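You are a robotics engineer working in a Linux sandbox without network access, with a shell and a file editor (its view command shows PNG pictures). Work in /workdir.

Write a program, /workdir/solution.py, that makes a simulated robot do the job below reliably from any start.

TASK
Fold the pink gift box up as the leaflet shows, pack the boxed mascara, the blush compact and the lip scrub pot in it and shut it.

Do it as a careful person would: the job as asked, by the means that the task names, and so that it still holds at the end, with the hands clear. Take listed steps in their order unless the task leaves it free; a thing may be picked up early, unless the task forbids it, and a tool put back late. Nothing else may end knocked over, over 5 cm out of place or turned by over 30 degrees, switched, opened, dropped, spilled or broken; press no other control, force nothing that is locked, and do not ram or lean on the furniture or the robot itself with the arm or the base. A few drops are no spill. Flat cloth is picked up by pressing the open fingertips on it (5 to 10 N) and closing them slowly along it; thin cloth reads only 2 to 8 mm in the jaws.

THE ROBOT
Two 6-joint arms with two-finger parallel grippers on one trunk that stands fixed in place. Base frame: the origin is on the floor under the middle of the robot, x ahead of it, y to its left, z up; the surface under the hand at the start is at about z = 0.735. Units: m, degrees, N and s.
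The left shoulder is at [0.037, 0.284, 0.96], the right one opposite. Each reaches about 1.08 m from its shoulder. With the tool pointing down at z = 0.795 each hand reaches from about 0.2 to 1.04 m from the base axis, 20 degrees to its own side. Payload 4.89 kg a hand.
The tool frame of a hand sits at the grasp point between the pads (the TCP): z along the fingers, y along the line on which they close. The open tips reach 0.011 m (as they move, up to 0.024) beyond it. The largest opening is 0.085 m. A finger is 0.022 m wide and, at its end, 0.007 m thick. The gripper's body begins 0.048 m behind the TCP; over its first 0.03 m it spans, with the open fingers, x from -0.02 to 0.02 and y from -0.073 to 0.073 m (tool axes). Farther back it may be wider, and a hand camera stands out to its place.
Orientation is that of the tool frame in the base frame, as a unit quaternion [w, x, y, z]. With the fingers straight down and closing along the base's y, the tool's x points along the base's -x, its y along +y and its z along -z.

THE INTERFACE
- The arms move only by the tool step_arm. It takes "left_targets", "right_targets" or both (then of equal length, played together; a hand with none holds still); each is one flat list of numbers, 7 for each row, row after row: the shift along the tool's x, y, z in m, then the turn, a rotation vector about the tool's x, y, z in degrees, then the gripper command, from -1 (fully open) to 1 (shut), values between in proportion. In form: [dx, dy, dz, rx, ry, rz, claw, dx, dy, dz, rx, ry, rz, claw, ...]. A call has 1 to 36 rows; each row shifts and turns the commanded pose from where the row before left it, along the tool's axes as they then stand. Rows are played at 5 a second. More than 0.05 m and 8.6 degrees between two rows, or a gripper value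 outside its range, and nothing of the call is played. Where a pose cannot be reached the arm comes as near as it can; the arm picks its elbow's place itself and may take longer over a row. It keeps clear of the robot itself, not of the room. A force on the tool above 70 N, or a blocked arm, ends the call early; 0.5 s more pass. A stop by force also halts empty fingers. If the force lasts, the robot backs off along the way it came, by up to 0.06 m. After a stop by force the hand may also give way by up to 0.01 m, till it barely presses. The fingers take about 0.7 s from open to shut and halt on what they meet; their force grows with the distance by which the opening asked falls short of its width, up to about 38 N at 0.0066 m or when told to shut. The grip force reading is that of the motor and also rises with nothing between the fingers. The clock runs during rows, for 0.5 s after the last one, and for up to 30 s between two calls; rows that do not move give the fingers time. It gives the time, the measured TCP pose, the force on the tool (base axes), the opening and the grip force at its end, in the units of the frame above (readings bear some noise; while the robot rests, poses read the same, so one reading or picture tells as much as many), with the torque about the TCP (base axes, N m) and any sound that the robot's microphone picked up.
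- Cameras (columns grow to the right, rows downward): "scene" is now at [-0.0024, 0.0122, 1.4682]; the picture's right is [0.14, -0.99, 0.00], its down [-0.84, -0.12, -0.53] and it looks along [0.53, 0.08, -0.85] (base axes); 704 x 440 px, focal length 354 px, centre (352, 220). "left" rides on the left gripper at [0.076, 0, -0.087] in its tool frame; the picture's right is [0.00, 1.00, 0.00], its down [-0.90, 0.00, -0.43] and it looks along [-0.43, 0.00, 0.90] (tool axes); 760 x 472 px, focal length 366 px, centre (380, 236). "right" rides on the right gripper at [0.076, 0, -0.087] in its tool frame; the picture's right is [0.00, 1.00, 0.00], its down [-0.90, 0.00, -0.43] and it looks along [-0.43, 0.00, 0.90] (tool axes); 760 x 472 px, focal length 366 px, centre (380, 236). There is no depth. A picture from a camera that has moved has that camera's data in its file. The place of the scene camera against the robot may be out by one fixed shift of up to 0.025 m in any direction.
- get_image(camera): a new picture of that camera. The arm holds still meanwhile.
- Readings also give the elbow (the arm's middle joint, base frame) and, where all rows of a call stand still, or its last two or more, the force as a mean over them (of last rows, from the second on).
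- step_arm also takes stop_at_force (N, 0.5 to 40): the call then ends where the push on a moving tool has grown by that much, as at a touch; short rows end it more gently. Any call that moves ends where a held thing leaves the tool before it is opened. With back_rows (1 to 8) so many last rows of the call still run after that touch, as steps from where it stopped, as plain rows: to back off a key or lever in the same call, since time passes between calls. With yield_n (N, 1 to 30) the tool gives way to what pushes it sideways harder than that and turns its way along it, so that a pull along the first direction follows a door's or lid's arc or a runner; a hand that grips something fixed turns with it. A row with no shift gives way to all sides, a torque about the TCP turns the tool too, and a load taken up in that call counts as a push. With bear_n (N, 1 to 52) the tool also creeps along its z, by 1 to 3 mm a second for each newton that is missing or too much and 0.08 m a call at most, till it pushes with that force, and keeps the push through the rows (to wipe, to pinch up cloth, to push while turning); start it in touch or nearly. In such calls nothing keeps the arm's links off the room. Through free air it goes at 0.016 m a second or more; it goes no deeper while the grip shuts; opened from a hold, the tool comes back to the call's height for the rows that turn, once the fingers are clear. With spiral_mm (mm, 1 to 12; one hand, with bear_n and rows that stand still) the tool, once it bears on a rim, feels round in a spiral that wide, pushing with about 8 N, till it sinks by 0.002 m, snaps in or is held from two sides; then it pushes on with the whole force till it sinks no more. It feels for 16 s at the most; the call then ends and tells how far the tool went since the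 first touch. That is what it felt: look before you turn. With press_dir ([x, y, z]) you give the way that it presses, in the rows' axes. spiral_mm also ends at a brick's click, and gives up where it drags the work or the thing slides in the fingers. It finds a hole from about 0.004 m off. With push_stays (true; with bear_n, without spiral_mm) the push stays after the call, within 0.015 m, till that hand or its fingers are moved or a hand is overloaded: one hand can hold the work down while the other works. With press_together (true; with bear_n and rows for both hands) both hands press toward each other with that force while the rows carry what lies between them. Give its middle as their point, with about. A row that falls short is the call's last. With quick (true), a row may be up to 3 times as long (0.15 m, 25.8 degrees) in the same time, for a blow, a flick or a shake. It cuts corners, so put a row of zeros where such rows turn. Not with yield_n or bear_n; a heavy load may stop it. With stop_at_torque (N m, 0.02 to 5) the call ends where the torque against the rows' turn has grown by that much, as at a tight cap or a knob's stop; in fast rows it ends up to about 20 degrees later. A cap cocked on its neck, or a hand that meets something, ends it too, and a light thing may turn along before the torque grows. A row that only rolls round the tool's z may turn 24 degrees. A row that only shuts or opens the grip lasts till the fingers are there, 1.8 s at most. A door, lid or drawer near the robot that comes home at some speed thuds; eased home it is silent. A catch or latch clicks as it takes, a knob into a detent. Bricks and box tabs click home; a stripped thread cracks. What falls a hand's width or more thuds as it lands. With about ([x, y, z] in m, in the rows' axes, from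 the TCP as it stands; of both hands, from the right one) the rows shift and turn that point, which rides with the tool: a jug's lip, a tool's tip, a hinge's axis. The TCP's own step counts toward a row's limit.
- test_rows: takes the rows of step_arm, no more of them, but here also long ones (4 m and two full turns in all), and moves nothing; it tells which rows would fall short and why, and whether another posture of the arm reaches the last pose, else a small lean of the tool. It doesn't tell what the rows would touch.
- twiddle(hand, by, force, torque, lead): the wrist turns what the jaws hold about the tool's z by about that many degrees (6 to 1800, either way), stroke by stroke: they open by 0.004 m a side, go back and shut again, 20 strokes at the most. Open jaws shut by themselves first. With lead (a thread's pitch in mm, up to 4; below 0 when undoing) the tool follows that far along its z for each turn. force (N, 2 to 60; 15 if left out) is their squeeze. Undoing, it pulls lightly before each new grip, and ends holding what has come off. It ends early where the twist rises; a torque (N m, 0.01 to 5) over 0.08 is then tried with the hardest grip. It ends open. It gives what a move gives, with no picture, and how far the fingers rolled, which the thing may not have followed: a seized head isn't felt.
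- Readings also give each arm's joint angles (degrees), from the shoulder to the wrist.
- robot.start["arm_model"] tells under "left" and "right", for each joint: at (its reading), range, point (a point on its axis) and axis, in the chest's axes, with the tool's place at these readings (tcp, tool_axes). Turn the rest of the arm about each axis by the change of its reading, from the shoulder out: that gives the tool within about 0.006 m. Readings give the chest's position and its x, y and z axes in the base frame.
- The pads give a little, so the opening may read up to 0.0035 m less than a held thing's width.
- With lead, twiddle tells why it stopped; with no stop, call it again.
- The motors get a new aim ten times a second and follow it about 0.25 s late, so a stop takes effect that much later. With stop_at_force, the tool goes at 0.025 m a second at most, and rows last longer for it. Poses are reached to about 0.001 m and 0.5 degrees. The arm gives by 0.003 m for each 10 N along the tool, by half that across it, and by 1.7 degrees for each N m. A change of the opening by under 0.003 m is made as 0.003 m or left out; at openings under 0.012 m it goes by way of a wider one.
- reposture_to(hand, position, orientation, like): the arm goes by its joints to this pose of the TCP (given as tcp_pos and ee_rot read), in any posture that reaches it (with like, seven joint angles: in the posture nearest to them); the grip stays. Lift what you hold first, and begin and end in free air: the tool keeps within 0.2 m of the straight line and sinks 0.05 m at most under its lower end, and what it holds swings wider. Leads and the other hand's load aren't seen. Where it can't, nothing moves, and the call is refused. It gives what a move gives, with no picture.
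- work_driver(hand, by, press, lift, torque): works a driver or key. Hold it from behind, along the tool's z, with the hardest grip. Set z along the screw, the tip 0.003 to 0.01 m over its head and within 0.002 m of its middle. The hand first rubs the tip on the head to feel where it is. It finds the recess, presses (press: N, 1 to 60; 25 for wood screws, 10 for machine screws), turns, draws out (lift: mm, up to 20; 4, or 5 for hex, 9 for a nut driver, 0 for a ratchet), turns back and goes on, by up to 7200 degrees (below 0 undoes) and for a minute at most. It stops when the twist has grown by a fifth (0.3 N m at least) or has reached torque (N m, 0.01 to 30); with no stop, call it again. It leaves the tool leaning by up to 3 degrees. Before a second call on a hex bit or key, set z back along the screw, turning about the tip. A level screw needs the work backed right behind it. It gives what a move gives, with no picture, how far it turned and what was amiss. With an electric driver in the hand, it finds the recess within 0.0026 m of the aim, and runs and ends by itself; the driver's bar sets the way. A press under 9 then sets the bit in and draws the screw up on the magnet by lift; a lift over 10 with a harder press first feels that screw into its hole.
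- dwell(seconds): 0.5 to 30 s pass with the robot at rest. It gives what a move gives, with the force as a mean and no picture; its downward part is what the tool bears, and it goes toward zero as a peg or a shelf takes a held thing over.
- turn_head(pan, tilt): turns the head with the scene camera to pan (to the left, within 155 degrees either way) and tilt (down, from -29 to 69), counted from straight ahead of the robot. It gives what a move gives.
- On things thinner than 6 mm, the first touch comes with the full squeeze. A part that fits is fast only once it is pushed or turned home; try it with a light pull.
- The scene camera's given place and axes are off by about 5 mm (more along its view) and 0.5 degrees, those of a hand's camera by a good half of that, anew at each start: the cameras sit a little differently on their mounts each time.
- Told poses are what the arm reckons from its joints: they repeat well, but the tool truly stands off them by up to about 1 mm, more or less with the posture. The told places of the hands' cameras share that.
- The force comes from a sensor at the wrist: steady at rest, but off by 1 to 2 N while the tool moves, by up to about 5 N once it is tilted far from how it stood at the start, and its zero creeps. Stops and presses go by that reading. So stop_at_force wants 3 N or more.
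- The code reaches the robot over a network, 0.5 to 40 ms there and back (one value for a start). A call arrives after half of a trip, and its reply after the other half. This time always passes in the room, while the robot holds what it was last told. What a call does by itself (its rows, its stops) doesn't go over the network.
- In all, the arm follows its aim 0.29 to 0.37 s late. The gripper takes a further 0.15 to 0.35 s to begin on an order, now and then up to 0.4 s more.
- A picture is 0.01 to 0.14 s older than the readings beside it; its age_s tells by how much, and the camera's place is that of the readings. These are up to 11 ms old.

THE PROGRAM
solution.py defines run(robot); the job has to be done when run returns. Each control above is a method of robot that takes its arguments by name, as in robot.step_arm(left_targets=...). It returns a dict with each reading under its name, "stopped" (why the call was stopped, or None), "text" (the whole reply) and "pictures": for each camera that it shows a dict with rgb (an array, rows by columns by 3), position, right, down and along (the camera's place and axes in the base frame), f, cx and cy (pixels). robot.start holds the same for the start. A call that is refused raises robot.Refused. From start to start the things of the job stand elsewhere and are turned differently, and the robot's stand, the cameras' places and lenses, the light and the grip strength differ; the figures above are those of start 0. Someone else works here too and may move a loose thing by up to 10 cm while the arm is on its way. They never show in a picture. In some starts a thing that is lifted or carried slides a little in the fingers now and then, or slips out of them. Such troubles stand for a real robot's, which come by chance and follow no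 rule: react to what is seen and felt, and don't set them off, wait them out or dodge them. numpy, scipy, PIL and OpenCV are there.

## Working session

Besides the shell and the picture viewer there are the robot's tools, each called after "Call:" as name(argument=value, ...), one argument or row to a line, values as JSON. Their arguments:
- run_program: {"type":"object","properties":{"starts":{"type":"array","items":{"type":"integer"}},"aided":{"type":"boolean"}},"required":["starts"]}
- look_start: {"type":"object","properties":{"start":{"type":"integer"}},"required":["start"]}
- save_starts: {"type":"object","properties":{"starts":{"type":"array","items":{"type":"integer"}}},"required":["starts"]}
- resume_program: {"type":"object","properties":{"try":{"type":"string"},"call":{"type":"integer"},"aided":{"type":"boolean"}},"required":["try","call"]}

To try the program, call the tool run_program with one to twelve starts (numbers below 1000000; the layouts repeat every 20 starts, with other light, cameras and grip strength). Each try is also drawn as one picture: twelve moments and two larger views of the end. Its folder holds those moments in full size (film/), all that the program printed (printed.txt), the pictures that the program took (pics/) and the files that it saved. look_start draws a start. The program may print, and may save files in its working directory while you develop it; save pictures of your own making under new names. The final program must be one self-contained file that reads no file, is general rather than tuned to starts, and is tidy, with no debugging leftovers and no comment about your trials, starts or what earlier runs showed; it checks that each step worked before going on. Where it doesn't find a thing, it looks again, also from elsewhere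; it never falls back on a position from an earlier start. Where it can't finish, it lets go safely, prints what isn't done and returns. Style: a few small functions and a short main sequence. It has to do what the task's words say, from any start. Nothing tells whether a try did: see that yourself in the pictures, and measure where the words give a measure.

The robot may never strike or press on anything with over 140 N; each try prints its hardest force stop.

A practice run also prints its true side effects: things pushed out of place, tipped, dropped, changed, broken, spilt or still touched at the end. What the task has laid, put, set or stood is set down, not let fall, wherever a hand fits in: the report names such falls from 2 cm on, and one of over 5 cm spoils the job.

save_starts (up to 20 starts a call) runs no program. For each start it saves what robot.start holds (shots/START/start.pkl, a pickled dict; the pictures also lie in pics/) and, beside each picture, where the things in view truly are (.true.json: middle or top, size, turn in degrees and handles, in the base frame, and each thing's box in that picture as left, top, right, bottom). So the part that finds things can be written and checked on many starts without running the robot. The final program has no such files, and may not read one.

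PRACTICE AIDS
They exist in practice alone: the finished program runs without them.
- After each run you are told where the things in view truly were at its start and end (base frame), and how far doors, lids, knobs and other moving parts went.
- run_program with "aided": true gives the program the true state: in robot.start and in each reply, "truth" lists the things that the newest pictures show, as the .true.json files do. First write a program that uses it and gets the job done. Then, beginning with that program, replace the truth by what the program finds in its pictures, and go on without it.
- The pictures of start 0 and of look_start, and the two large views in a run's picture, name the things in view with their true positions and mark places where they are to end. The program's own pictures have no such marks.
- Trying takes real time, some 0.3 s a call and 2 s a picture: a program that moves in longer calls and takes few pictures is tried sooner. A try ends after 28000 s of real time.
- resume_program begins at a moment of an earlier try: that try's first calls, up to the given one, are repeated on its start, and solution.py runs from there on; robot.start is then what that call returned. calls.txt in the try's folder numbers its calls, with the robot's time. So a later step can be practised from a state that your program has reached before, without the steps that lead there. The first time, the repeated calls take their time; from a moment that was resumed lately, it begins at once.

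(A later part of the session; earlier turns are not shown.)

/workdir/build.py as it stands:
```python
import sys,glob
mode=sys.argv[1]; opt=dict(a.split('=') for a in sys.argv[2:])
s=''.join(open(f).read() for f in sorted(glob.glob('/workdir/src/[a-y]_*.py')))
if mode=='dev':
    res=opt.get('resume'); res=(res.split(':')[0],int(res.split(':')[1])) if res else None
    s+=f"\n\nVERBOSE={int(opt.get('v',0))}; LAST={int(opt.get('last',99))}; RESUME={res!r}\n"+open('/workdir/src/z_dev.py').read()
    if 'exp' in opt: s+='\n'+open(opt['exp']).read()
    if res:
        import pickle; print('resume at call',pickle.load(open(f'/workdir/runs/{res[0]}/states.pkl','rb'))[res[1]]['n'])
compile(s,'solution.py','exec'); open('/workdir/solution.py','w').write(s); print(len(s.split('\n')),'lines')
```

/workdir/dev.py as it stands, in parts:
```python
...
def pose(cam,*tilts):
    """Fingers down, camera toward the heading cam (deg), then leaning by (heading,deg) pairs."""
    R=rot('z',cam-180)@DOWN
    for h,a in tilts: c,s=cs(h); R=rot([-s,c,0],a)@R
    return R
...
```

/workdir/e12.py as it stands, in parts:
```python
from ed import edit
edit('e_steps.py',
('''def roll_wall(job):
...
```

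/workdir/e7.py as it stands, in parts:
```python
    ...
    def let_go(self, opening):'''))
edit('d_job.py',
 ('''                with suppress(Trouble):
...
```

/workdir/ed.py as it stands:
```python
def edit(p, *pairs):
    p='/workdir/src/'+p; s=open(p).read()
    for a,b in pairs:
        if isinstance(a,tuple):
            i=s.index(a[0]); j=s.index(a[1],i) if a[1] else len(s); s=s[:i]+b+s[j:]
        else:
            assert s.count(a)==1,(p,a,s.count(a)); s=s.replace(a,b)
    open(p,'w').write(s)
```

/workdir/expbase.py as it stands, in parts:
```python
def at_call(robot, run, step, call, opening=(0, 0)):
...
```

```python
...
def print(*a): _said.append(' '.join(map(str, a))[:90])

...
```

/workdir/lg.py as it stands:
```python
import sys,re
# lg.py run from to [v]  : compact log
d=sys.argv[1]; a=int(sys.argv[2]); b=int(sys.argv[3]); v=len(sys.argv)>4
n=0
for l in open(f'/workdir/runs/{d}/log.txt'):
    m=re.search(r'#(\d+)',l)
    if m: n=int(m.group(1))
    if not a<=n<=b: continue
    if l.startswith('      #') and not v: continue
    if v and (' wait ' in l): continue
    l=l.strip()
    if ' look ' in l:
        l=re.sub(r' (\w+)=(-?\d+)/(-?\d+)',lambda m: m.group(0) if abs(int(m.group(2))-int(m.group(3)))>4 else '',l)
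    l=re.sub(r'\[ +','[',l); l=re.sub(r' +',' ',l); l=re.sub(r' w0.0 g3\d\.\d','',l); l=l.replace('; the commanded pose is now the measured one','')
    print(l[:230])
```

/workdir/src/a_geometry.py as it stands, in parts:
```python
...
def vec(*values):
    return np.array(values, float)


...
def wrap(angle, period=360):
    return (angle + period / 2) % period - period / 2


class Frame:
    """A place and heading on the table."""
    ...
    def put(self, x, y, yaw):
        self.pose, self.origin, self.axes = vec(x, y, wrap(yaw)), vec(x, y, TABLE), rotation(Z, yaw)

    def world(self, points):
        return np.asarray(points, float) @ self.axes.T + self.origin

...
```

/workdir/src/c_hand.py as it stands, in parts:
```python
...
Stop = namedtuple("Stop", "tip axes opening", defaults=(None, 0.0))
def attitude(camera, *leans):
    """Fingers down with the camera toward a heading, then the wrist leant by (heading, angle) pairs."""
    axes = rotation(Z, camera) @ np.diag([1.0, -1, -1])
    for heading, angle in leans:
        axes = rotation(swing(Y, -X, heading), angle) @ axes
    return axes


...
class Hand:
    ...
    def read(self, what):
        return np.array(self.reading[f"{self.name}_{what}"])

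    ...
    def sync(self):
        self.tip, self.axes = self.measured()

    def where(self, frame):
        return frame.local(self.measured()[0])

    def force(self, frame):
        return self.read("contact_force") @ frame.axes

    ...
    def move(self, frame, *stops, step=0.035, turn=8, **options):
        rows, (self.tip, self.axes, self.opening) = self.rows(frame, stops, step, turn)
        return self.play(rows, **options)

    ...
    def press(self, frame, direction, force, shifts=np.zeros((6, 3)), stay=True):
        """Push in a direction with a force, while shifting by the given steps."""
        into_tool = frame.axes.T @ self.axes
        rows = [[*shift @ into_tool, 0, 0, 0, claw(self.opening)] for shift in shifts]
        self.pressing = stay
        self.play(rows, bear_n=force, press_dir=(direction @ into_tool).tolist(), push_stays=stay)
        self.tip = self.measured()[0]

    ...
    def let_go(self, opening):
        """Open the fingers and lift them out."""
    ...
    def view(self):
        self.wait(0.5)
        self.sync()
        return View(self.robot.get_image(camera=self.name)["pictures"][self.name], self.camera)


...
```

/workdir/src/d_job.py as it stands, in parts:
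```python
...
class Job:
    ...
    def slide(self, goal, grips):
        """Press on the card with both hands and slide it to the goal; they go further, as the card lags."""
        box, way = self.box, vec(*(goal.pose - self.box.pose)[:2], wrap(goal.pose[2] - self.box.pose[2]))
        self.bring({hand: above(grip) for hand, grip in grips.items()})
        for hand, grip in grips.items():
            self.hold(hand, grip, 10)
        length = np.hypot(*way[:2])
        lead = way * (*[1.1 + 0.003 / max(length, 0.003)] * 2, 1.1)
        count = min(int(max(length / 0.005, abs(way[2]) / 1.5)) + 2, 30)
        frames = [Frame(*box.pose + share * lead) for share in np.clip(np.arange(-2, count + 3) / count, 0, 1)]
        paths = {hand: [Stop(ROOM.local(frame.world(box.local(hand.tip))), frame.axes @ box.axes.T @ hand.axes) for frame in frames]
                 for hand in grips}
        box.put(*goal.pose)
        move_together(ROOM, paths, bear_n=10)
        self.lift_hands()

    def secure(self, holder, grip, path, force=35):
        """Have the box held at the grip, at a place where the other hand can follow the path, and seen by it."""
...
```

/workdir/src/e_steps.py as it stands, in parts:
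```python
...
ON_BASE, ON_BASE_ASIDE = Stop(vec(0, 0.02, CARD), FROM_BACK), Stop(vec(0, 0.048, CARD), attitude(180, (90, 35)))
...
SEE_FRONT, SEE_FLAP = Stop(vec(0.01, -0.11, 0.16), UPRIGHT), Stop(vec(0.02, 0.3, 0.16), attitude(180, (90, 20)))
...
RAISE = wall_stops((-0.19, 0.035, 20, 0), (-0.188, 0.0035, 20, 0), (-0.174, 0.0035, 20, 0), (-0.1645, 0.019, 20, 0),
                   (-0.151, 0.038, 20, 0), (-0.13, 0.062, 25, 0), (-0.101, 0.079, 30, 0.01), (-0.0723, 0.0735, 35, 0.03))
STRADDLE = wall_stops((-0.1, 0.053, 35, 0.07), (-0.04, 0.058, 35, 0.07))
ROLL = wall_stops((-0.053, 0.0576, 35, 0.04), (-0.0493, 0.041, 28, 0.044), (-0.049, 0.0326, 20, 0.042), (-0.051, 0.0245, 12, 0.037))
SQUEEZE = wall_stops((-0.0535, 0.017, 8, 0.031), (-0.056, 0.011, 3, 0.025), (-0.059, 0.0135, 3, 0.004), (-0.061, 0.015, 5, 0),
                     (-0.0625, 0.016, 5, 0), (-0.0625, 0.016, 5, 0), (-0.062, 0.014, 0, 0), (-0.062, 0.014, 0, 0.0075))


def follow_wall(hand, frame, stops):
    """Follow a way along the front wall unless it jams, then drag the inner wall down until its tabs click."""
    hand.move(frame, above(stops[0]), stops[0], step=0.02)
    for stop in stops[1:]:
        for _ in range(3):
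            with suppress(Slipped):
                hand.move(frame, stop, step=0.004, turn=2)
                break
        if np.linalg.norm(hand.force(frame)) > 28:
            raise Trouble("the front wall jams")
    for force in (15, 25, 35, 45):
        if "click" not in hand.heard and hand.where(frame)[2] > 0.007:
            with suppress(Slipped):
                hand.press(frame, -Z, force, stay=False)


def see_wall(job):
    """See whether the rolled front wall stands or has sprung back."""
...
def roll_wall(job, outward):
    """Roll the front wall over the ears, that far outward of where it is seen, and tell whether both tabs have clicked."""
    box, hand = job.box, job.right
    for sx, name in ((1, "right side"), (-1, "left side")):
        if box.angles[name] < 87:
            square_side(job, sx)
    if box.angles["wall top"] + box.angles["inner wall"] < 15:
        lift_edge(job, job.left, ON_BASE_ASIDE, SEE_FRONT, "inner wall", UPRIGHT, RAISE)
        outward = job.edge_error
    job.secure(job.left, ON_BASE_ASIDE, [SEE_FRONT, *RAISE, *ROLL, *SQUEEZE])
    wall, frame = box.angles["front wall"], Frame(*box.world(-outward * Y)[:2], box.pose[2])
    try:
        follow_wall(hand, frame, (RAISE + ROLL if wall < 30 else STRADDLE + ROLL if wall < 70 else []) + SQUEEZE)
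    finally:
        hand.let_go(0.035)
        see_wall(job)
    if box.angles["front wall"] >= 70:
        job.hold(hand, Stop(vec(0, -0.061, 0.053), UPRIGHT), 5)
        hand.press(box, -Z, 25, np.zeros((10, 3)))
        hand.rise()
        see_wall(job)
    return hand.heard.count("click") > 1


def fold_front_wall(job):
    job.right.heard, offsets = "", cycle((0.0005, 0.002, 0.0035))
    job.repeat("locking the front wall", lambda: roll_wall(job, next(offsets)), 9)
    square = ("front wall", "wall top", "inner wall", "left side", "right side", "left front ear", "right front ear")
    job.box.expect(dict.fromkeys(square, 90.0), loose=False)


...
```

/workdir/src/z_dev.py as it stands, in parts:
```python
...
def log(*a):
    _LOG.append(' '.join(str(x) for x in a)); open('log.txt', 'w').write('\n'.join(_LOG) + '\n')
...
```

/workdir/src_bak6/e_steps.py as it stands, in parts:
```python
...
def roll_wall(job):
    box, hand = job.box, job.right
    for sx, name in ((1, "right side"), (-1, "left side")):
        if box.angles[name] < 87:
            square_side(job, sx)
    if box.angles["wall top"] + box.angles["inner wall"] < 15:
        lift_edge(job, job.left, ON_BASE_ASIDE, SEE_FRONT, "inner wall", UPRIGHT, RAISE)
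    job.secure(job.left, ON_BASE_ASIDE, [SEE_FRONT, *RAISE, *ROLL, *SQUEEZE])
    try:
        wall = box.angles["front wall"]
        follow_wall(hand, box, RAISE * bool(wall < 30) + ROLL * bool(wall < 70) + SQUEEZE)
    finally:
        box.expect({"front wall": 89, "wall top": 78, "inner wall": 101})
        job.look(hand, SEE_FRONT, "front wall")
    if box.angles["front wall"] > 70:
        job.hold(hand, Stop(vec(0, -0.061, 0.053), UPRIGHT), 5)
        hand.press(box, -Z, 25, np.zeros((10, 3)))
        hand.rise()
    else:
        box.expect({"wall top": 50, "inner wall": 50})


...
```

```bash
cd /workdir; R=$(ls runs | tail -1); python lg.py $R 0 9999 v | cut -c1-200; ls runs/$R/pics
```

```text
#546 ! stopped in row 3 (right hand): the held thing left the tool
#548 ! stopped in row 3 (right hand): the held thing left the tool
#557 r move [-1.4 -61.9 14. ] F[1.1 2.7 -1.5] w0.0124 g5.9 RS=89 LS=89 RFE=90 LFE=90 RBE=90 LBE=92 FW=90 WT=51 IW=123
#558 r move [-7.6 -62.5 17.3] F[4.6 -0.6 -1.2] w0.0116 g4.2 WT=53
#559 r move [-14.9 -62.6 20.3] F[4.1 0.6 1.5] w0.0116 g3.6
#560 r move [-24. -62.4 22.8] F[4.3 1.5 1.9] w0.0116 g4.2
#565 r press [-25.6 -62.4 19. ] F[0.1 1.6 4. ] w0.0112 g2.4 WT=56
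#566 ! stopped in row 3 (right hand): the held thing left the tool
#566 r press [-25.9 -62.6 16.2] F[0.2 2.9 -2.7] w0.0112 g3.1
#567 r move [-25.5 -62.4 16.7] F[-0.6 3.6 -0.7] w0.0352 g1.5 FW=89 WT=46 IW=114
#568 r move [-25.7 -62.8 62. ] F[-2. 0. -1.4] w0.0352 g0.3 FW=74 WT=33 IW=77
#569 r move [-25.6 -63.1 109.8] F[-1.7 1.6 -1.3] w0.0348 g0.0 FW=52
#570 r move [10. -109.5 160.6] F[-1.4 0.2 -0.9] w0.0 g25.0
#572 1007s look r front wall (0.483,0.110,0.7) a=0.71/347 err(-1.8,-0.9,0.1) IW=101/76 RFE=89 WT=78/32
590_right.json
590_right.png
620_right.json
620_right.png
621_scene.json
621_scene.png
622_left.json
622_left.png
630_right.json
630_right.png
```

```bash
cd /workdir; python - <<'E'
from PIL import Image
a=Image.open('runs/091_start301/pics/620_right.png'); b=Image.open('runs/091_start301/pics/622_left.png')
im=Image.new('RGB',(1520,472)); im.paste(a,(0,0)); im.paste(b,(760,0)); im.save('v/t.png')
E
```

```text
(no output)
```

View /workdir/v/t.png

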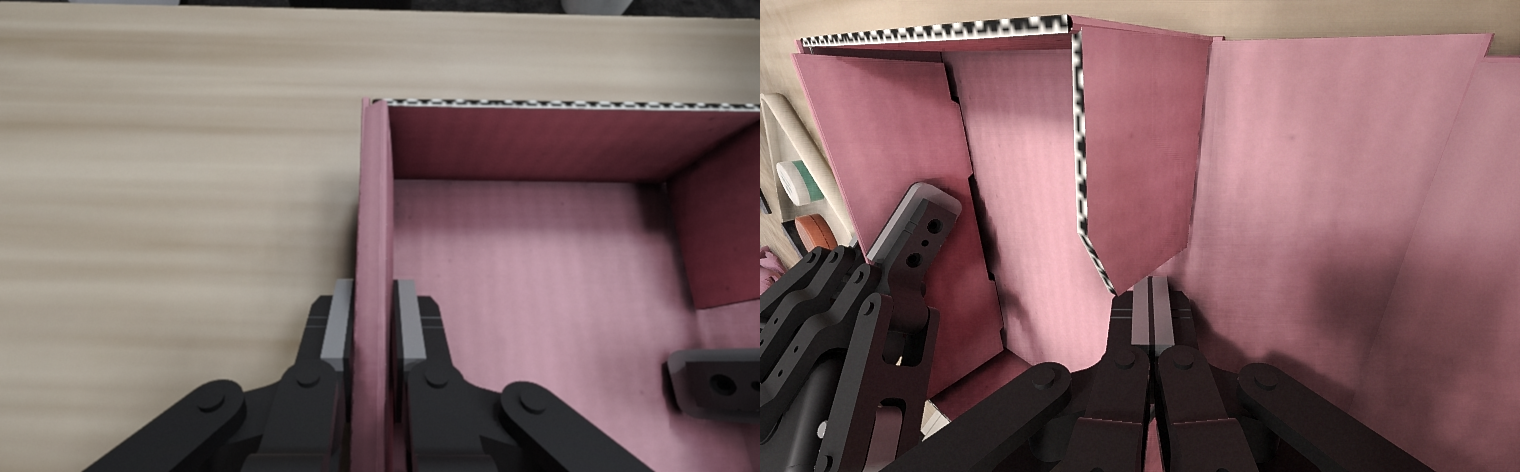

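```bash
cd /workdir; cat > exp.py <<'E'
exec(open('/workdir/expbase.py').read())
def run(robot):
    job = at_call(robot, '088_start301', 4, 533)
    box, hand = job.box, job.right
    job.right.heard = ''
    global VERBOSE
    VERBOSE = 0
    try:
        follow_wall(hand, box, RAISE + ROLL + SQUEEZE)
        VERBOSE = 1
        hand.sync()
        y = hand.where(box)[1]
        for lean, x, z in ((0, 0, 0.02), (25, -0.02, 0.022), (45, -0.04, 0.022), (45, -0.04, 0.016), (45, -0.04, 0.013), (48, -0.04, 0.013), (51, -0.04, 0.013), (54, -0.04, 0.013), (57, -0.04, 0.013), (60, -0.04, 0.013)):
            for _ in range(3):
                with suppress(Slipped):
                    hand.move(box, Stop(vec(x, y, z), attitude(180, (0, lean)), 0.0105), step=0.004, turn=4)
                    break
            log(lean, hand.read('moment'))
            if hand.force(box)[2] > 25: break
        hand.view()
        job.robot.get_image(camera='scene'); job.robot.get_image(camera='left')
        hand.sync()
        with suppress(Slipped): hand.move(box, Stop(vec(-0.04, y, 0.025), attitude(180, (0, 45)), 0.02), step=0.004)
        with suppress(Slipped): hand.move(box, Stop(vec(0, y, 0.04), attitude(180), 0.03), step=0.008)
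    finally:
        hand.let_go(0.035)
        see_wall(job)
E
python build.py dev v=1 exp=exp.py
```

```text
1429 lines
```

Call:
resume_program(
  try="088_start301",
  call=533,
  aided=true,
)

```text
start 301: the program ran to its end; ended at 1011 s after 43 calls; force stops 0; side effects: gift is still touched; picture: runs/092_start301/film.png
truly, at the start (base frame, m): pink gift box middle [0.518, 0.07, 0.736], turned 4.0 degrees; boxed mascara middle [0.63, -0.332, 0.749], turned -130.0 degrees; pink gift box inside top [0.518, 0.071, 0.738], turned 4.0 degrees; blush compact middle [0.585, -0.27, 0.748], turned -147.0 degrees; lip scrub pot middle [0.514, -0.235, 0.749], turned -126.0 degrees; gift box leaflet middle [0.777, 0.146, 0.868], turned -86.0 degrees; pink gift box right side middle [0.626, 0.078, 0.736], turned to -0.0 degrees (shut 90.0, open 0.0); pink gift box right back ear middle [0.619, 0.168, 0.736], turned to 0.0 degrees (shut 90.0, open 0.0); pink gift box right front ear middle [0.633, -0.015, 0.736], turned to -0.0 degrees (shut 90.0, open 0.0); pink gift box back wall middle [0.511, 0.161, 0.736], turned to -0.0 degrees (shut 90.0, open 0.0); pink gift box front wall middle [0.525, -0.021, 0.736], turned to -0.0 degrees (shut 90.0, open 0.0); pink gift box wall top middle [0.527, -0.049, 0.736], turned to -0.0 degrees (shut 90.0, open 0.0); pink gift box inner wall middle [0.529, -0.077, 0.736], turned to -0.0 degrees (shut 90.0, open 0.0); pink gift box left side middle [0.409, 0.062, 0.736], turned to -0.0 degrees (shut 90.0, open 0.0); pink gift box right lid wing middle [0.602, 0.257, 0.736], turned to 0.0 degrees (shut 90.0, open 0.0); pink gift box lid middle [0.505, 0.246, 0.736], turned to -0.0 degrees (shut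 90.0, open 0.0)
truly, at the end (base frame, m): pink gift box middle [0.484, 0.111, 0.736], turned 0.0 degrees; boxed mascara middle [0.63, -0.332, 0.749], turned -130.0 degrees; pink gift box inside top [0.484, 0.112, 0.738], turned 0.0 degrees; blush compact middle [0.585, -0.27, 0.748], turned -147.0 degrees; lip scrub pot middle [0.514, -0.235, 0.749], turned -126.0 degrees; pink gift box back wall middle [0.484, 0.202, 0.736], turned to 0.0 degrees (shut 90.0, open 0.0); pink gift box left back ear middle [0.427, 0.172, 0.761], turned to 92.3 degrees (shut 90.0, open 0.0); pink gift box right back ear middle [0.541, 0.174, 0.761], turned to 89.9 degrees (shut 90.0, open 0.0); pink gift box left side middle [0.4, 0.11, 0.761], turned to 89.1 degrees (shut 90.0, open 0.0); pink gift box right side middle [0.569, 0.111, 0.761], turned to 89.0 degrees (shut 90.0, open 0.0); pink gift box lid middle [0.484, 0.288, 0.737], turned to -0.0 degrees (shut 90.0, open 0.0); pink gift box inner wall middle [0.485, 0.037, 0.789], turned to 72.6 degrees (shut 90.0, open 0.0); pink gift box left front ear middle [0.43, 0.047, 0.761], turned to 88.8 degrees (shut 90.0, open 0.0); pink gift box wall top middle [0.485, 0.014, 0.779], turned to 39.5 degrees (shut 90.0, open 0.0); pink gift box front wall middle [0.485, 0.029, 0.756], turned to 52.2 degrees (shut 90.0, open 0.0); pink gift box left lid wing middle [0.386, 0.29, 0.737], turned to 0.0 degrees (shut 90.0, open 0.0)
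truly, parts that move: pink gift box right side turns from 90 (shut) to 0 (open) degrees: -0 at the start, -0 to 89 on the way, 89 at the end; pink gift box right back ear turns from 90 (shut) to 0 (open) degrees: 0 at the start, 0 to 89.9 on the way, 89.9 at the end; pink gift box right front ear turns from 90 (shut) to 0 (open) degrees: -0 at the start, -0 to 90.1 on the way, 89.6 at the end; pink gift box back wall turns from 90 (shut) to 0 (open) degrees: -0 at the start, -0 to 0.1 on the way, 0 at the end; pink gift box front wall turns from 90 (shut) to 0 (open) degrees: -0 at the start, -0 to 90.6 on the way, 52.2 at the end; pink gift box wall top turns from 90 (shut) to 0 (open) degrees: -0 at the start, -0 to 69.9 on the way, 39.5 at the end; pink gift box inner wall turns from 90 (shut) to 0 (open) degrees: -0 at the start, -0 to 131.2 on the way, 72.6 at the end; pink gift box left side turns from 90 (shut) to 0 (open) degrees: -0 at the start, -0 to 89.1 on the way, 89.1 at the end
```

```bash
cd /workdir; R=$(ls runs | tail -1); python lg.py $R 0 9999 v | cut -c1-200; ls runs/$R/pics | grep png
```

```text
#555 r move [-0.5 -61.3 15. ] F[-2.7 -0.5 -1.2] w0.0132 g5.9 RS=89 LS=89 RFE=90 LFE=90 RBE=90 LBE=92 FW=90 WT=50 IW=123
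0 [-0.04 -0.12 -0.08]
#556 r move [-17.6 -61.9 19.1] F[5.3 -1. 0.5] w0.0124 g4.4 WT=52
25 [-0.11 -0.15 0.05]
#557 r move [-38.2 -61.9 19. ] F[4.1 0. 2.7] w0.012 g4.1
45 [-0.14 -0.25 0.2 ]
#558 r move [-39.4 -61.9 15.4] F[-0.7 -0.8 9. ] w0.0116 g3.0 WT=55 IW=121
45 [-0.17 -0.4 0.21]
#559 r move [-38.7 -62.3 13. ] F[-1.7 -1.9 12.6] w0.0116 g2.5
45 [-0.2 -0.83 0.22]
#560 r move [-39.1 -61.9 13. ] F[-5.5 -3. 14.3] w0.012 g3.9 WT=69 IW=108
48 [-0.18 -1.99 0.25]
#561 r move [-39.9 -61.7 14.9] F[-12.9 -4.7 22.5] w0.012 g3.2
51 [-0.19 -3.04 0.27]
#562 ! stopped in row 1 (right hand): the held thing left the tool
#562 r move [-39.1 -61.8 17.2] F[-6.2 -1.8 5.6] w0.0116 g3.1 WT=65 IW=112
#563 ! stopped in row 3 (right hand): the held thing left the tool
#563 r move [-40.1 -62. 20.2] F[-6.3 -1. 5.5] w0.0116 g2.2 WT=67 IW=110
#564 r move [-40.4 -61.7 22. ] F[-18. -1.7 35.6] w0.0116 g2.7 WT=70 IW=107
54 [-0.22 -3.47 0.55]
#569 r move [-39.1 -61.9 19.8] F[-8.1 4.6 14.1] w0.0196 g0.0
#570 r move [1.7 -64.2 27.3] F[-1.7 3. -0.7] w0.0288 g1.0 FW=88 WT=51
#571 r move [1.6 -64.2 27.3] F[-0.1 1.5 0.5] w0.0348 g0.0 IW=102
#572 r move [5.9 -65.2 71. ] F[-0.9 0.3 -1.6] w0.0348 g0.0 FW=52 WT=40 IW=73
#573 r move [5.8 -64.4 110.5] F[-0.8 1.2 -1.1] w0.0348 g0.0
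#574 r move [9.7 -109.3 160.7] F[-1.2 0.8 -1.6] w0.0 g24.7
#576 1011s look r front wall (0.482,0.110,0.4) a=0.72/340 err(-1.8,-1.1,0.2) IW=101/73 RFE=89 WT=78/40
590_right.png
624_right.png
625_scene.png
626_left.png
634_right.png
```

```bash
cd /workdir; python - <<'E'
from PIL import Image
a=Image.open('runs/092_start301/pics/625_scene.png').crop((180,60,520,300)).resize((680,480),Image.LANCZOS); b=Image.open('runs/092_start301/pics/626_left.png')
im=Image.new('RGB',(1440,480)); im.paste(a,(0,0)); im.paste(b,(680,0)); im.save('v/t.png')
E
ls runs/092_start301/film
```

```text
00_946s.png
01_946s.png
02_997s.png
03_997s.png
04_997s.png
05_997s.png
06_1000s.png
07_1000s.png
08_1000s.png
09_1000s.png
10_1011s.png
11_1011s.png
```

View /workdir/v/t.png

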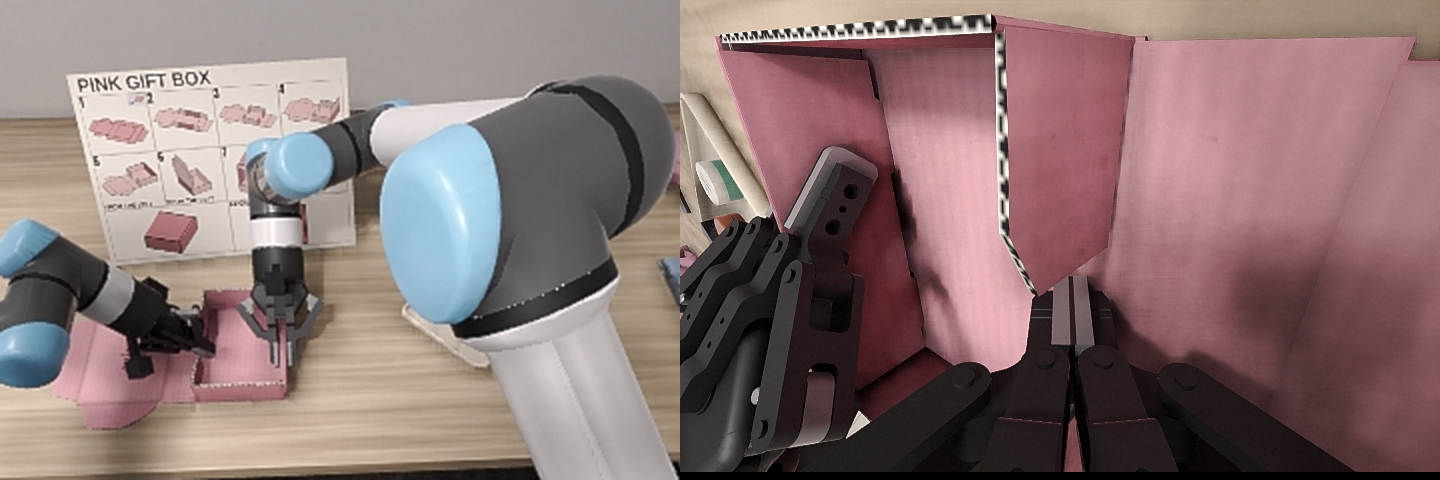

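```bash
cd /workdir; cat > exp.py <<'E'
exec(open('/workdir/expbase.py').read())
def run(robot):
    job = at_call(robot, '088_start301', 4, 533)
    box, hand = job.box, job.right
    job.right.heard = ''
    global VERBOSE
    VERBOSE = 0
    try:
        follow_wall(hand, box, RAISE + ROLL + SQUEEZE)
        VERBOSE = 1
        hand.sync()
        y = hand.where(box)[1]
        for lean, x, z, w in ((0, 0, 0.02, 0.013), (25, -0.03, 0.024, 0.013), (50, -0.06, 0.028, 0.013), (50, -0.06, 0.024, 0.013), (50, -0.06, 0.024, 0.007), (50, -0.06, 0.024, 0.007)):
            for _ in range(3):
                with suppress(Slipped):
                    hand.move(box, Stop(vec(x, y, z), attitude(180, (0, lean)), w), step=0.004, turn=4)
                    break
            log(lean, hand.read('moment'))
        for f in (15, 25, 25, 35, 35, 45):
            if 'click' in hand.heard: break
            with suppress(Slipped): hand.press(box, -Z, f, np.zeros((8, 3)), stay=False)
            log(f, hand.read('moment'))
        job.robot.get_image(camera='left')
        hand.sync()
        with suppress(Slipped): hand.move(box, Stop(vec(-0.06, y, 0.03), attitude(180, (0, 50)), 0.02), step=0.004)
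        with suppress(Slipped): hand.move(box, Stop(vec(0, y, 0.04), attitude(180), 0.03), step=0.008)
    finally:
        hand.let_go(0.035)
        see_wall(job)
E
python build.py dev v=1 exp=exp.py
```

```text
1431 lines
```

Call:
resume_program(
  try="088_start301",
  call=533,
  aided=true,
)

```text
start 301: the program ran to its end; ended at 1016 s after 40 calls; force stops 0; side effects: gift is still touched; picture: runs/093_start301/film.png
truly, at the start (base frame, m): pink gift box middle [0.518, 0.07, 0.736], turned 4.0 degrees; boxed mascara middle [0.63, -0.332, 0.749], turned -130.0 degrees; pink gift box inside top [0.518, 0.071, 0.738], turned 4.0 degrees; blush compact middle [0.585, -0.27, 0.748], turned -147.0 degrees; lip scrub pot middle [0.514, -0.235, 0.749], turned -126.0 degrees; gift box leaflet middle [0.777, 0.146, 0.868], turned -86.0 degrees; pink gift box right side middle [0.626, 0.078, 0.736], turned to -0.0 degrees (shut 90.0, open 0.0); pink gift box right back ear middle [0.619, 0.168, 0.736], turned to 0.0 degrees (shut 90.0, open 0.0); pink gift box right front ear middle [0.633, -0.015, 0.736], turned to -0.0 degrees (shut 90.0, open 0.0); pink gift box back wall middle [0.511, 0.161, 0.736], turned to -0.0 degrees (shut 90.0, open 0.0); pink gift box front wall middle [0.525, -0.021, 0.736], turned to -0.0 degrees (shut 90.0, open 0.0); pink gift box wall top middle [0.527, -0.049, 0.736], turned to -0.0 degrees (shut 90.0, open 0.0); pink gift box inner wall middle [0.529, -0.077, 0.736], turned to -0.0 degrees (shut 90.0, open 0.0); pink gift box left side middle [0.409, 0.062, 0.736], turned to -0.0 degrees (shut 90.0, open 0.0); pink gift box right lid wing middle [0.602, 0.257, 0.736], turned to 0.0 degrees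 (shut 90.0, open 0.0); pink gift box lid middle [0.505, 0.246, 0.736], turned to -0.0 degrees (shut 90.0, open 0.0)
truly, at the end (base frame, m): pink gift box middle [0.485, 0.111, 0.736], turned 0.0 degrees; boxed mascara middle [0.63, -0.332, 0.749], turned -130.0 degrees; pink gift box inside top [0.485, 0.112, 0.738], turned 0.0 degrees; blush compact middle [0.585, -0.27, 0.748], turned -147.0 degrees; lip scrub pot middle [0.514, -0.235, 0.749], turned -126.0 degrees; pink gift box back wall middle [0.484, 0.202, 0.737], turned to 0.0 degrees (shut 90.0, open 0.0); pink gift box left back ear middle [0.427, 0.173, 0.761], turned to 92.3 degrees (shut 90.0, open 0.0); pink gift box right back ear middle [0.541, 0.174, 0.762], turned to 89.9 degrees (shut 90.0, open 0.0); pink gift box left side middle [0.4, 0.11, 0.761], turned to 89.1 degrees (shut 90.0, open 0.0); pink gift box right side middle [0.569, 0.111, 0.761], turned to 88.9 degrees (shut 90.0, open 0.0); pink gift box lid middle [0.484, 0.288, 0.737], turned to -0.0 degrees (shut 90.0, open 0.0); pink gift box inner wall middle [0.485, 0.051, 0.762], turned to 98.3 degrees (shut 90.0, open 0.0); pink gift box wall top middle [0.485, 0.047, 0.786], turned to 80.7 degrees (shut 90.0, open 0.0); pink gift box front wall middle [0.485, 0.044, 0.761], turned to 89.5 degrees (shut 90.0, open 0.0); pink gift box left front ear middle [0.43, 0.047, 0.761], turned to 89.6 degrees (shut 90.0, open 0.0); pink gift box right front ear middle [0.54, 0.048, 0.762], turned to 89.6 degrees (shut 90.0, open 0.0)
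truly, parts that move: pink gift box right side turns from 90 (shut) to 0 (open) degrees: -0 at the start, -0 to 88.9 on the way, 88.9 at the end; pink gift box right back ear turns from 90 (shut) to 0 (open) degrees: 0 at the start, 0 to 89.9 on the way, 89.9 at the end; pink gift box right front ear turns from 90 (shut) to 0 (open) degrees: -0 at the start, -0 to 90.1 on the way, 89.6 at the end; pink gift box back wall turns from 90 (shut) to 0 (open) degrees: -0 at the start, -0 to 0.1 on the way, 0 at the end; pink gift box front wall turns from 90 (shut) to 0 (open) degrees: -0 at the start, -0 to 90.6 on the way, 89.5 at the end; pink gift box wall top turns from 90 (shut) to 0 (open) degrees: -0 at the start, -0 to 80.7 on the way, 80.7 at the end; pink gift box inner wall turns from 90 (shut) to 0 (open) degrees: -0 at the start, -0 to 131.2 on the way, 98.3 at the end; pink gift box left side turns from 90 (shut) to 0 (open) degrees: -0 at the start, -0 to 89.1 on the way, 89.1 at the end
```

```bash
cd /workdir; R=$(ls runs | tail -1); python lg.py $R 0 9999 v | cut -c1-200; ls runs/$R/pics | grep png
```

```text
#555 r move [-0.6 -60.8 15. ] F[-2.8 1. -2.6] w0.014 g2.8 RS=89 LS=89 RFE=90 LFE=90 RBE=90 LBE=92 FW=90 WT=49 IW=123
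0 [-0.01 -0.07 -0.06]
#556 r move [-28.5 -61.2 20.6] F[2.9 0.5 1. ] w0.0136 g2.7
25 [-0.08 -0.18 0.06]
#557 r move [-57.4 -61.4 25.4] F[4.8 3.2 1.8] w0.0136 g2.9
50 [-0.12 -0.34 0.26]
#558 r move [-57.9 -61.2 24. ] F[3.8 0.3 10.5] w0.0136 g1.8 WT=53 IW=119
50 [-0.19 -0.65 0.27]
#559 r move [-57.7 -62.5 23.2] F[1. -2.4 10.2] w0.0104 g8.3 WT=57
50 [-0.38 -0.91 0.55]
#560 r move [-57.7 -62.5 23.2] F[1. -2.3 10.3] w0.0104 g8.4
50 [-0.38 -0.93 0.57]
#561 r press [-57.9 -62.6 23.3] F[0.3 -2.9 13.7] w0.01 g8.0
15 [-0.38 -0.92 0.54]
#562 r press [-57.4 -62.6 21.3] F[0.2 -4.6 24.4] w0.01 g7.9 WT=60
25 [-0.42 -1.2 0.58]
#563 r press [-57.3 -62.8 20.4] F[-0.4 -5.1 22.8] w0.0096 g7.6 WT=64 IW=115
25 [-0.37 -1.33 0.59]
#564 > heard: click, click
#564 r press [-56.3 -62.6 15.1] F[-5.5 -6.9 32.9] w0.0096 g8.6 WT=81 IW=100
35 [-0.4 -2.2 0.71]
#566 r move [-58.9 -60.4 24.4] F[4.5 5.1 12.9] w0.02 g0.0
#567 r move [-2.5 -63.5 26.6] F[-1.8 0.7 -0.3] w0.0308 g0.0
#568 r move [-2.9 -63.7 26.1] F[-1.6 0.8 -0.3] w0.0348 g0.0
#569 r move [-0.2 -63.7 70.9] F[-1.7 0.7 -1.8] w0.0348 g0.1
#570 r move [-0.1 -63.4 110.1] F[-0.8 0.3 -0.8] w0.0348 g0.0
#571 r move [10.5 -109.6 160.1] F[-0.6 0.6 -1. ] w0.0 g25.4
#573 1016s look r front wall (0.483,0.110,0.4) a=0.93/278 err(-2.0,-0.2,0.1)
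590_right.png
623_left.png
631_right.png
```

```bash
cd /workdir
cat runs/088_start301/printed.txt | head; sed -n '612,657p' runs/088_start301/calls.txt | tr '\n' ';'; echo; for r in 313:395:425 306:425:460 307:490:520; do IFS=: read s a b <<< "$r"; echo "--- $s"; python lg.py 088_start$s $a $b | cut -c1-220; sed -n "${a},${b}p" runs/088_start$s/calls.txt | tr '\n' ';' | sed 's/ s step_arm//g'; echo; done
```

```text
locking the front wall: stopped in row 3 (right hand): the held thing left the tool; the commanded pose is now the measured one
FAILED in 4 Trouble('locking the front wall did not work')
612 1070.5 s step_arm;613 1071.5 s dwell;614 1071.5 s get_image;615 1072.3 s test_rows;616 1074.6 s step_arm;617 1078.5 s step_arm;618 1080.0 s step_arm;619 1081.7 s step_arm;620 1083.1 s step_arm;621 1085.5 s step_arm;622 1086.8 s step_arm;623 1088.0 s step_arm;624 1088.9 s step_arm;625 1089.8 s step_arm;626 1090.7 s step_arm;627 1091.6 s step_arm;628 1092.9 s step_arm;629 1094.6 s step_arm;630 1096.5 s step_arm;631 1099.3 s step_arm;632 1100.5 s step_arm;633 1104.0 s step_arm;634 1106.3 s step_arm;635 1108.1 s step_arm;636 1109.2 s step_arm;637 1110.5 s step_arm;638 1111.8 s step_arm;639 1112.7 s step_arm;640 1113.6 s step_arm;641 1114.5 s step_arm;642 1115.5 s dwell;643 1115.5 s get_image;644 1117.5 s step_arm;645 1118.5 s dwell;646 1118.5 s get_image;647 1120.3 s step_arm;648 1122.8 s step_arm;649 1125.3 s step_arm;650 1126.3 s dwell;651 1126.3 s get_image;652 1128.0 s step_arm;653 1130.8 s step_arm;654 1131.8 s dwell;655 1131.8 s get_image;656 1132.6 s test_rows;657 1135.9 s step_arm;
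--- 313
#406 706s look r left side (0.488,0.287,0.9) a=0.98/306 err(0.7,-0.5,0.0)
#409 709s look r (0.487,0.287,0.9) a=0.96/300 err(0.4,-0.2,0.0)
#415 ! stopped in row 3 (left hand): the force on the tool passed its limit at 70 N (the readings are from after the stop); the commanded pose is now the mea
#424 728s look r (0.491,0.288,1.6) a=0.96/302 err(0.7,-0.4,-0.0)
395 689.0 s test_rows;396 691.5;397 694.0;398 695.7;399 697.0;400 698.5;401 700.1;402 701.8;403 703.1;404 704.8;405 705.9 s dwell;406 705.9 s get_image;407 707.8;408 708.8 s dwell;409 708.8 s get_image;410 709.3 s test_rows;411 711.9;412 713.9;413 715.6;414 717.0;415 718.0;416 719.3;417 720.6;418 721.9;419 723.2;420 725.0;421 725.9;422 726.8;423 727.8 s dwell;424 727.9 s get_image;425 728.2 s test_rows;
--- 306
#434 737s look r (0.441,0.288,-0.3) a=0.97/307 err(0.7,-0.1,-0.1)
#440 743s look r (0.441,0.288,-0.4) a=0.98/299 err(0.6,-0.6,-0.1)
#448 ! stopped in row 4 (left hand): the force on the tool passed its limit at 70 N (the readings are from after the stop); the commanded pose is now the mea
#457 764s look r (0.450,0.290,1.3) a=0.97/304 err(1.0,-0.5,-0.0)
425 727.5;426 728.7;427 730.0;428 731.2;429 732.5;430 733.7;431 735.4;432 736.2;433 737.3 s dwell;434 737.3 s get_image;435 737.6 s test_rows;436 739.1;437 740.9;438 741.8;439 742.8 s dwell;440 742.8 s get_image;441 743.2 s test_rows;442 745.8;443 748.2;444 749.9;445 751.1;446 752.5;447 753.9;448 755.1;449 756.3;450 757.6;451 758.8;452 760.0;453 761.7;454 762.5;455 763.4;456 764.4 s dwell;457 764.4 s get_image;458 764.8 s test_rows;459 766.2;460 768.1;
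--- 307
#492 slide [0.403 0.181 2.871] -> [0.42 0.14 2.871] tests 59 [[0.0, 0.2], [0.0, -0.0]]
#508 771s look r (0.421,0.143,3.3) a=0.94/247 err(0.0,-0.1,0.2)
#511 ! stopped in row 3 (left hand): the force on the tool passed its limit at 70 N (the readings are from after the stop); the commanded pose is now the mea
#518 780s look r (0.421,0.143,3.4) a=0.91/243 err(0.5,0.3,0.3)
490 749.4 s test_rows;491 749.4 s test_rows;492 749.4 s test_rows;493 750.6;494 751.6;495 753.0;496 754.8;497 756.2;498 758.0;499 761.6;500 762.7;501 763.9;502 765.1;503 766.3;504 767.3;505 769.3;506 770.1;507 771.1 s dwell;508 771.1 s get_image;509 771.6 s test_rows;510 773.0;511 774.0;512 775.2;513 776.4;514 777.1;515 777.9;516 778.7;517 779.7 s dwell;518 779.7 s get_image;519 780.4 s test_rows;520 781.8;
```

```bash
cd /workdir; cat > pr.py <<'E'
import sys,re,glob
for d in sorted(glob.glob('runs/0[678]*')):
    try: L=open(d+'/log.txt').read().split('\n')
    except: continue
    i=[k for k,l in enumerate(L) if l.startswith('== 2')]
    if not i: continue
    j=[k for k,l in enumerate(L) if l.startswith('== ') and k>i[0]]
    if not j: continue
    L=L[i[0]:j[0]]; out=[]; last=None
    for l in L:
        m=re.search(r'look r (left side|right side|) ?\((\S+),(\S+),(\S+)\)',l)
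        if m:
            p=[float(m[k]) for k in (2,3,4)]
            if m[1]:
                a=re.search((' LS' if m[1][0]=='l' else ' RS')+r'=(-?\d+)',l)
                out.append(f"{m[1][0]}{a[1]}({(p[0]-last[0])*1000:.0f})" + ('' if out else f'@{p[0]:.2f},{p[1]:.2f} '))
            last=p
        if '70 N' in l: out.append('70N')
    print(d[5:], ' '.join(out)[:200])
E
python pr.py; python lg.py 088_start306 380 500 | cut -c1-160; python lg.py 088_start313 380 470 | cut -c1-160
```

```text
063_start1 l20(2)@0.52,0.07  l93(1) r23(0) r88(1)
063_start10 l7(3)@0.48,0.21  l26(1) l90(0) r22(-1) r87(-1)
063_start2 l7(3)@0.52,0.14  l23(1) l92(0) r23(-2) r-35(-1) r-31(0) r-32(0) r-31(0) r-30(0) r-31(1) r-32(0) r-32(0) r-31(1) r-31(1) r-32(1) r-32(0) r-32(0)
063_start4 l4(3)@0.50,0.27  l24(1) l-41(2) l-36(0) l-36(0) l-36(0) l-36(0) l-36(1) l-36(0) l-36(0) l-36(1) l-36(0) l-35(0) l-36(0) l-35(0)
063_start5 l21(4)@0.48,0.25  l90(0) r24(-2) r87(-1)
063_start6 l19(4)@0.40,0.10  l94(0) r21(-2) r87(0)
063_start8 l4(3)@0.48,0.23  l23(1) l93(0) r22(-1) r87(-1)
066_start11 l6(3)@0.42,0.10  l25(1) l95(0) r6(-1) r27(0) r95(0)
066_start12 l20(3)@0.45,0.20  l95(0) r23(0) r95(0)
066_start13 l19(3)@0.48,0.10  l95(1) r24(0) r95(0)
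066_start14 l7(3)@0.46,0.19  l26(1) l95(0) r6(-2) r26(0) r95(1)
066_start15 l2(3)@0.52,0.18  l21(1) l95(0) r23(-1) r96(-1)
066_start16 l21(4)@0.41,0.24  l95(0) r22(-2) r95(0)
066_start17 l5(3)@0.40,0.16  l23(1) l94(3) r22(0) r96(0)
066_start18 l4(4)@0.50,0.21  l17(0) l46(0) l96(1) r6(0) r24(-1) r95(0)
066_start2 l19(3)@0.53,0.14  l95(1) r22(-2) r96(0)
066_start4 l4(3)@0.50,0.27  l19(0) l95(2) r4(1) r26(1) r95(1)
066_start6 l20(3)@0.40,0.10  l96(0) r23(-1) r95(0)
067_start9 l21(4)@0.47,0.28  l95(1) r22(0) r95(0)
074_start122 l18(5)@0.52,0.14  l95(0) r25(-4) r95(0)
074_start128 l22(6)@0.49,0.23  l95(0) r25(-3) r95(0)
074_start129 l5(6)@0.47,0.28  l28(1) l96(0) r25(0) r96(0)
074_start139 l22(6)@0.43,0.12  l96(0) r24(-3) r95(0)
074_start141 l23(5)@0.52,0.07  l95(0) r27(-1) r95(1)
074_start144 l23(6)@0.50,0.27  l94(1) r26(-1) r95(1)
074_start146 l21(5)@0.40,0.10  l96(0) r24(-3) r95(1)
074_start151 l23(5)@0.43,0.10  l95(1) r25(-4) r95(0)
074_start152 l21(6)@0.45,0.20  l96(-1) r25(0) r95(1)
074_start153 l2(5)@0.49,0.10  l24(2) l95(0) r25(0) r95(0)
074_start154 l21(6)@0.47,0.19  l96(-1) r24(-4) r95(0)
074_start155 l21(6)@0.52,0.18  l95(1) r25(-3) r95(0)
088_start301 l-1(4)@0.48,0.11  l22(3) l96(0) r25(-4) r96(0)
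088_start303 l21(5)@0.42,-0.02  l96(0) r24(-4) r95(0)
088_start304 l4(7)@0.48,0.27  l26(2) l95(-1) r24(-3) r96(0)
088_start306 70N l23(7) l95(0) r26(-1) r95(1)
088_start307 l-1(5)@0.41,0.20  l21(2) l95(0) r24(-1) r95(1)
088_start309 l0(6)@0.46,0.28  l24(3) l95(0) r26(0) r95(0)
088_start313 l2(6)@0.49,0.29  70N l4(7) l4(9) l25(4) l95(0) r0(-1) r26(-4) r95(0)
#394 671s look l (0.442,0.423,12.7) a=0.96/385 err(-0.2,1.4,0.1)
#396 slide [0.442 0.423 12.708] -> [0.442 0.423 0. ] tests 43 [[-0.1, 0.17], [0.11, -0.1]]
#412 702s look l (0.443,0.424,0.2) a=0.95/401 err(-0.1,1.4,-0.0)
== 2 the sides #412 702s real 909s
#417 710s look r (0.444,0.422,0.1) a=0.98/298 err(0.8,-0.5,-0.1)
#418 slide [0.444 0.422 0.104] -> [0.44 0.28 0.104] tests 44 [[0.0, 0.2], [0.0, -0.0]]
#434 737s look r (0.441,0.288,-0.3) a=0.97/307 err(0.7,-0.1,-0.1)
#440 743s look r (0.441,0.288,-0.4) a=0.98/299 err(0.6,-0.6,-0.1)
#448 ! stopped in row 4 (left hand): the force on the tool passed its limit at 70 N (the readings are from after the stop); the commanded pose is now the mea
#457 764s look r (0.450,0.290,1.3) a=0.97/304 err(1.0,-0.5,-0.0)
#463 770s look r (0.450,0.290,1.3) a=0.96/302 err(0.9,-0.2,-0.0)
#477 789s look r left side (0.457,0.292,2.6) a=0.97/288 err(1.1,-0.6,-0.1)
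#480 792s look r (0.457,0.292,2.6) a=0.97/292 err(0.7,-0.6,-0.1)
#492 823s look r left side (0.457,0.292,2.8) a=0.93/296 err(0.6,-0.1,-0.1) LBE=-22/-42
#495 826s look r (0.457,0.292,2.9) a=0.94/289 err(0.9,-0.3,-0.1) LBE=-22/-42
#496 slide [0.457 0.292 2.881] -> [0.43 0.28 2.881] tests 50 [[0.0, 0.2], [0.0, -0.0]]
#388 682s look r (0.482,0.285,0.1) a=0.97/302 err(0.9,-0.4,0.0)
#394 689s look r (0.482,0.285,0.0) a=0.97/300 err(0.6,-0.6,0.2)
#406 706s look r left side (0.488,0.287,0.9) a=0.98/306 err(0.7,-0.5,0.0)
#409 709s look r (0.487,0.287,0.9) a=0.96/300 err(0.4,-0.2,0.0)
#415 ! stopped in row 3 (left hand): the force on the tool passed its limit at 70 N (the readings are from after the stop); the commanded pose is now the mea
#424 728s look r (0.491,0.288,1.6) a=0.96/302 err(0.7,-0.4,-0.0)
#430 734s look r (0.491,0.287,1.5) a=0.96/300 err(0.5,-0.6,0.1)
#442 751s look r left side (0.498,0.290,2.7) a=0.96/297 err(0.8,-0.6,0.0)
#445 754s look r (0.498,0.290,2.8) a=0.98/295 err(0.6,-0.4,0.1)
#446 slide [0.498 0.29 2.793] -> [0.48 0.28 2.793] tests 47 [[0.0, 0.2], [0.0, -0.0]]
#464 780s look r (0.478,0.279,2.9) a=0.98/301 err(0.7,-0.4,0.1)
#470 786s look r (0.478,0.280,2.9) a=0.97/299 err(0.6,-0.4,0.1)
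```

```bash
cd /workdir; cp -r src src_bak10; cat > e13.py <<'E'
from ed import edit
edit('e_steps.py',
('''                     (-0.0625, 0.016, 5, 0), (-0.0625, 0.016, 5, 0), (-0.062, 0.014, 0, 0), (-0.062, 0.014, 0, 0.0075))
''','''                     (-0.0625, 0.016, 5, 0), (-0.0625, 0.016, 5, 0), (-0.062, 0.014, 0, 0), (-0.062, 0.014, 0, 0.0075))
# A wall that sprang back has too weak a fold at its top: the hand leans along it, so that its palm bears on that top.
LEAN = [Stop(vec(x, -0.062, z), attitude(180, (0, lean)), opening) for x, z, lean, opening in
        ((0, 0.02, 0, 0.013), (-0.03, 0.025, 25, 0.013), (-0.06, 0.029, 50, 0.013), (-0.06, 0.027, 50, 0.007), (-0.06, 0.026, 50, 0.007))]
'''),
('''    job.secure(job.left, ON_BASE_ASIDE, [SEE_FRONT, *RAISE, *ROLL, *SQUEEZE])
    wall, frame = box.angles["front wall"], Frame(*box.world(-outward * Y)[:2], box.pose[2])
    try:
        follow_wall(hand, frame, (RAISE + ROLL if wall < 30 else STRADDLE + ROLL if wall < 70 else []) + SQUEEZE)
''','''    wall = box.angles["front wall"]
    way = RAISE + ROLL + SQUEEZE if wall < 30 else STRADDLE + ROLL + SQUEEZE + LEAN if wall < 70 else SQUEEZE
    job.secure(job.left, ON_BASE_ASIDE, [SEE_FRONT, *way])
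    try:
        follow_wall(hand, Frame(*box.world(-outward * Y)[:2], box.pose[2]), way)
'''),
('''then drag the inner wall down until its tabs click."""''','''then push the inner wall down until its tabs click."""'''),
)
edit('d_job.py',
('''        """Press on the card with both hands and slide it to the goal; they go further, as the card lags."""
        box, way = self.box, vec(*(goal.pose - self.box.pose)[:2], wrap(goal.pose[2] - self.box.pose[2]))
''','''        """Press on the card with both hands and slide it up to 0.15 toward the goal; they go further, as the card lags."""
        box, way = self.box, vec(*(goal.pose - self.box.pose)[:2], wrap(goal.pose[2] - self.box.pose[2]))
        way *= 0.15 / max(np.hypot(*way[:2]), 0.15)
'''),
('''        box.put(*goal.pose)
        move_together''','''        box.put(*box.pose + way)
        move_together'''))
E
python e13.py; cat > exp.py <<'E'
exec(open('/workdir/expbase.py').read())
def run(robot):
    job = at_call(robot, '088_start301', 4, 533)
    job.right.heard = ''
    global VERBOSE
    VERBOSE = 0
    log(roll_wall(job, 0.0))
    VERBOSE = 1
    fold_front_wall(job)
E
python build.py dev v=1 exp=exp.py
```

```text
1416 lines
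```

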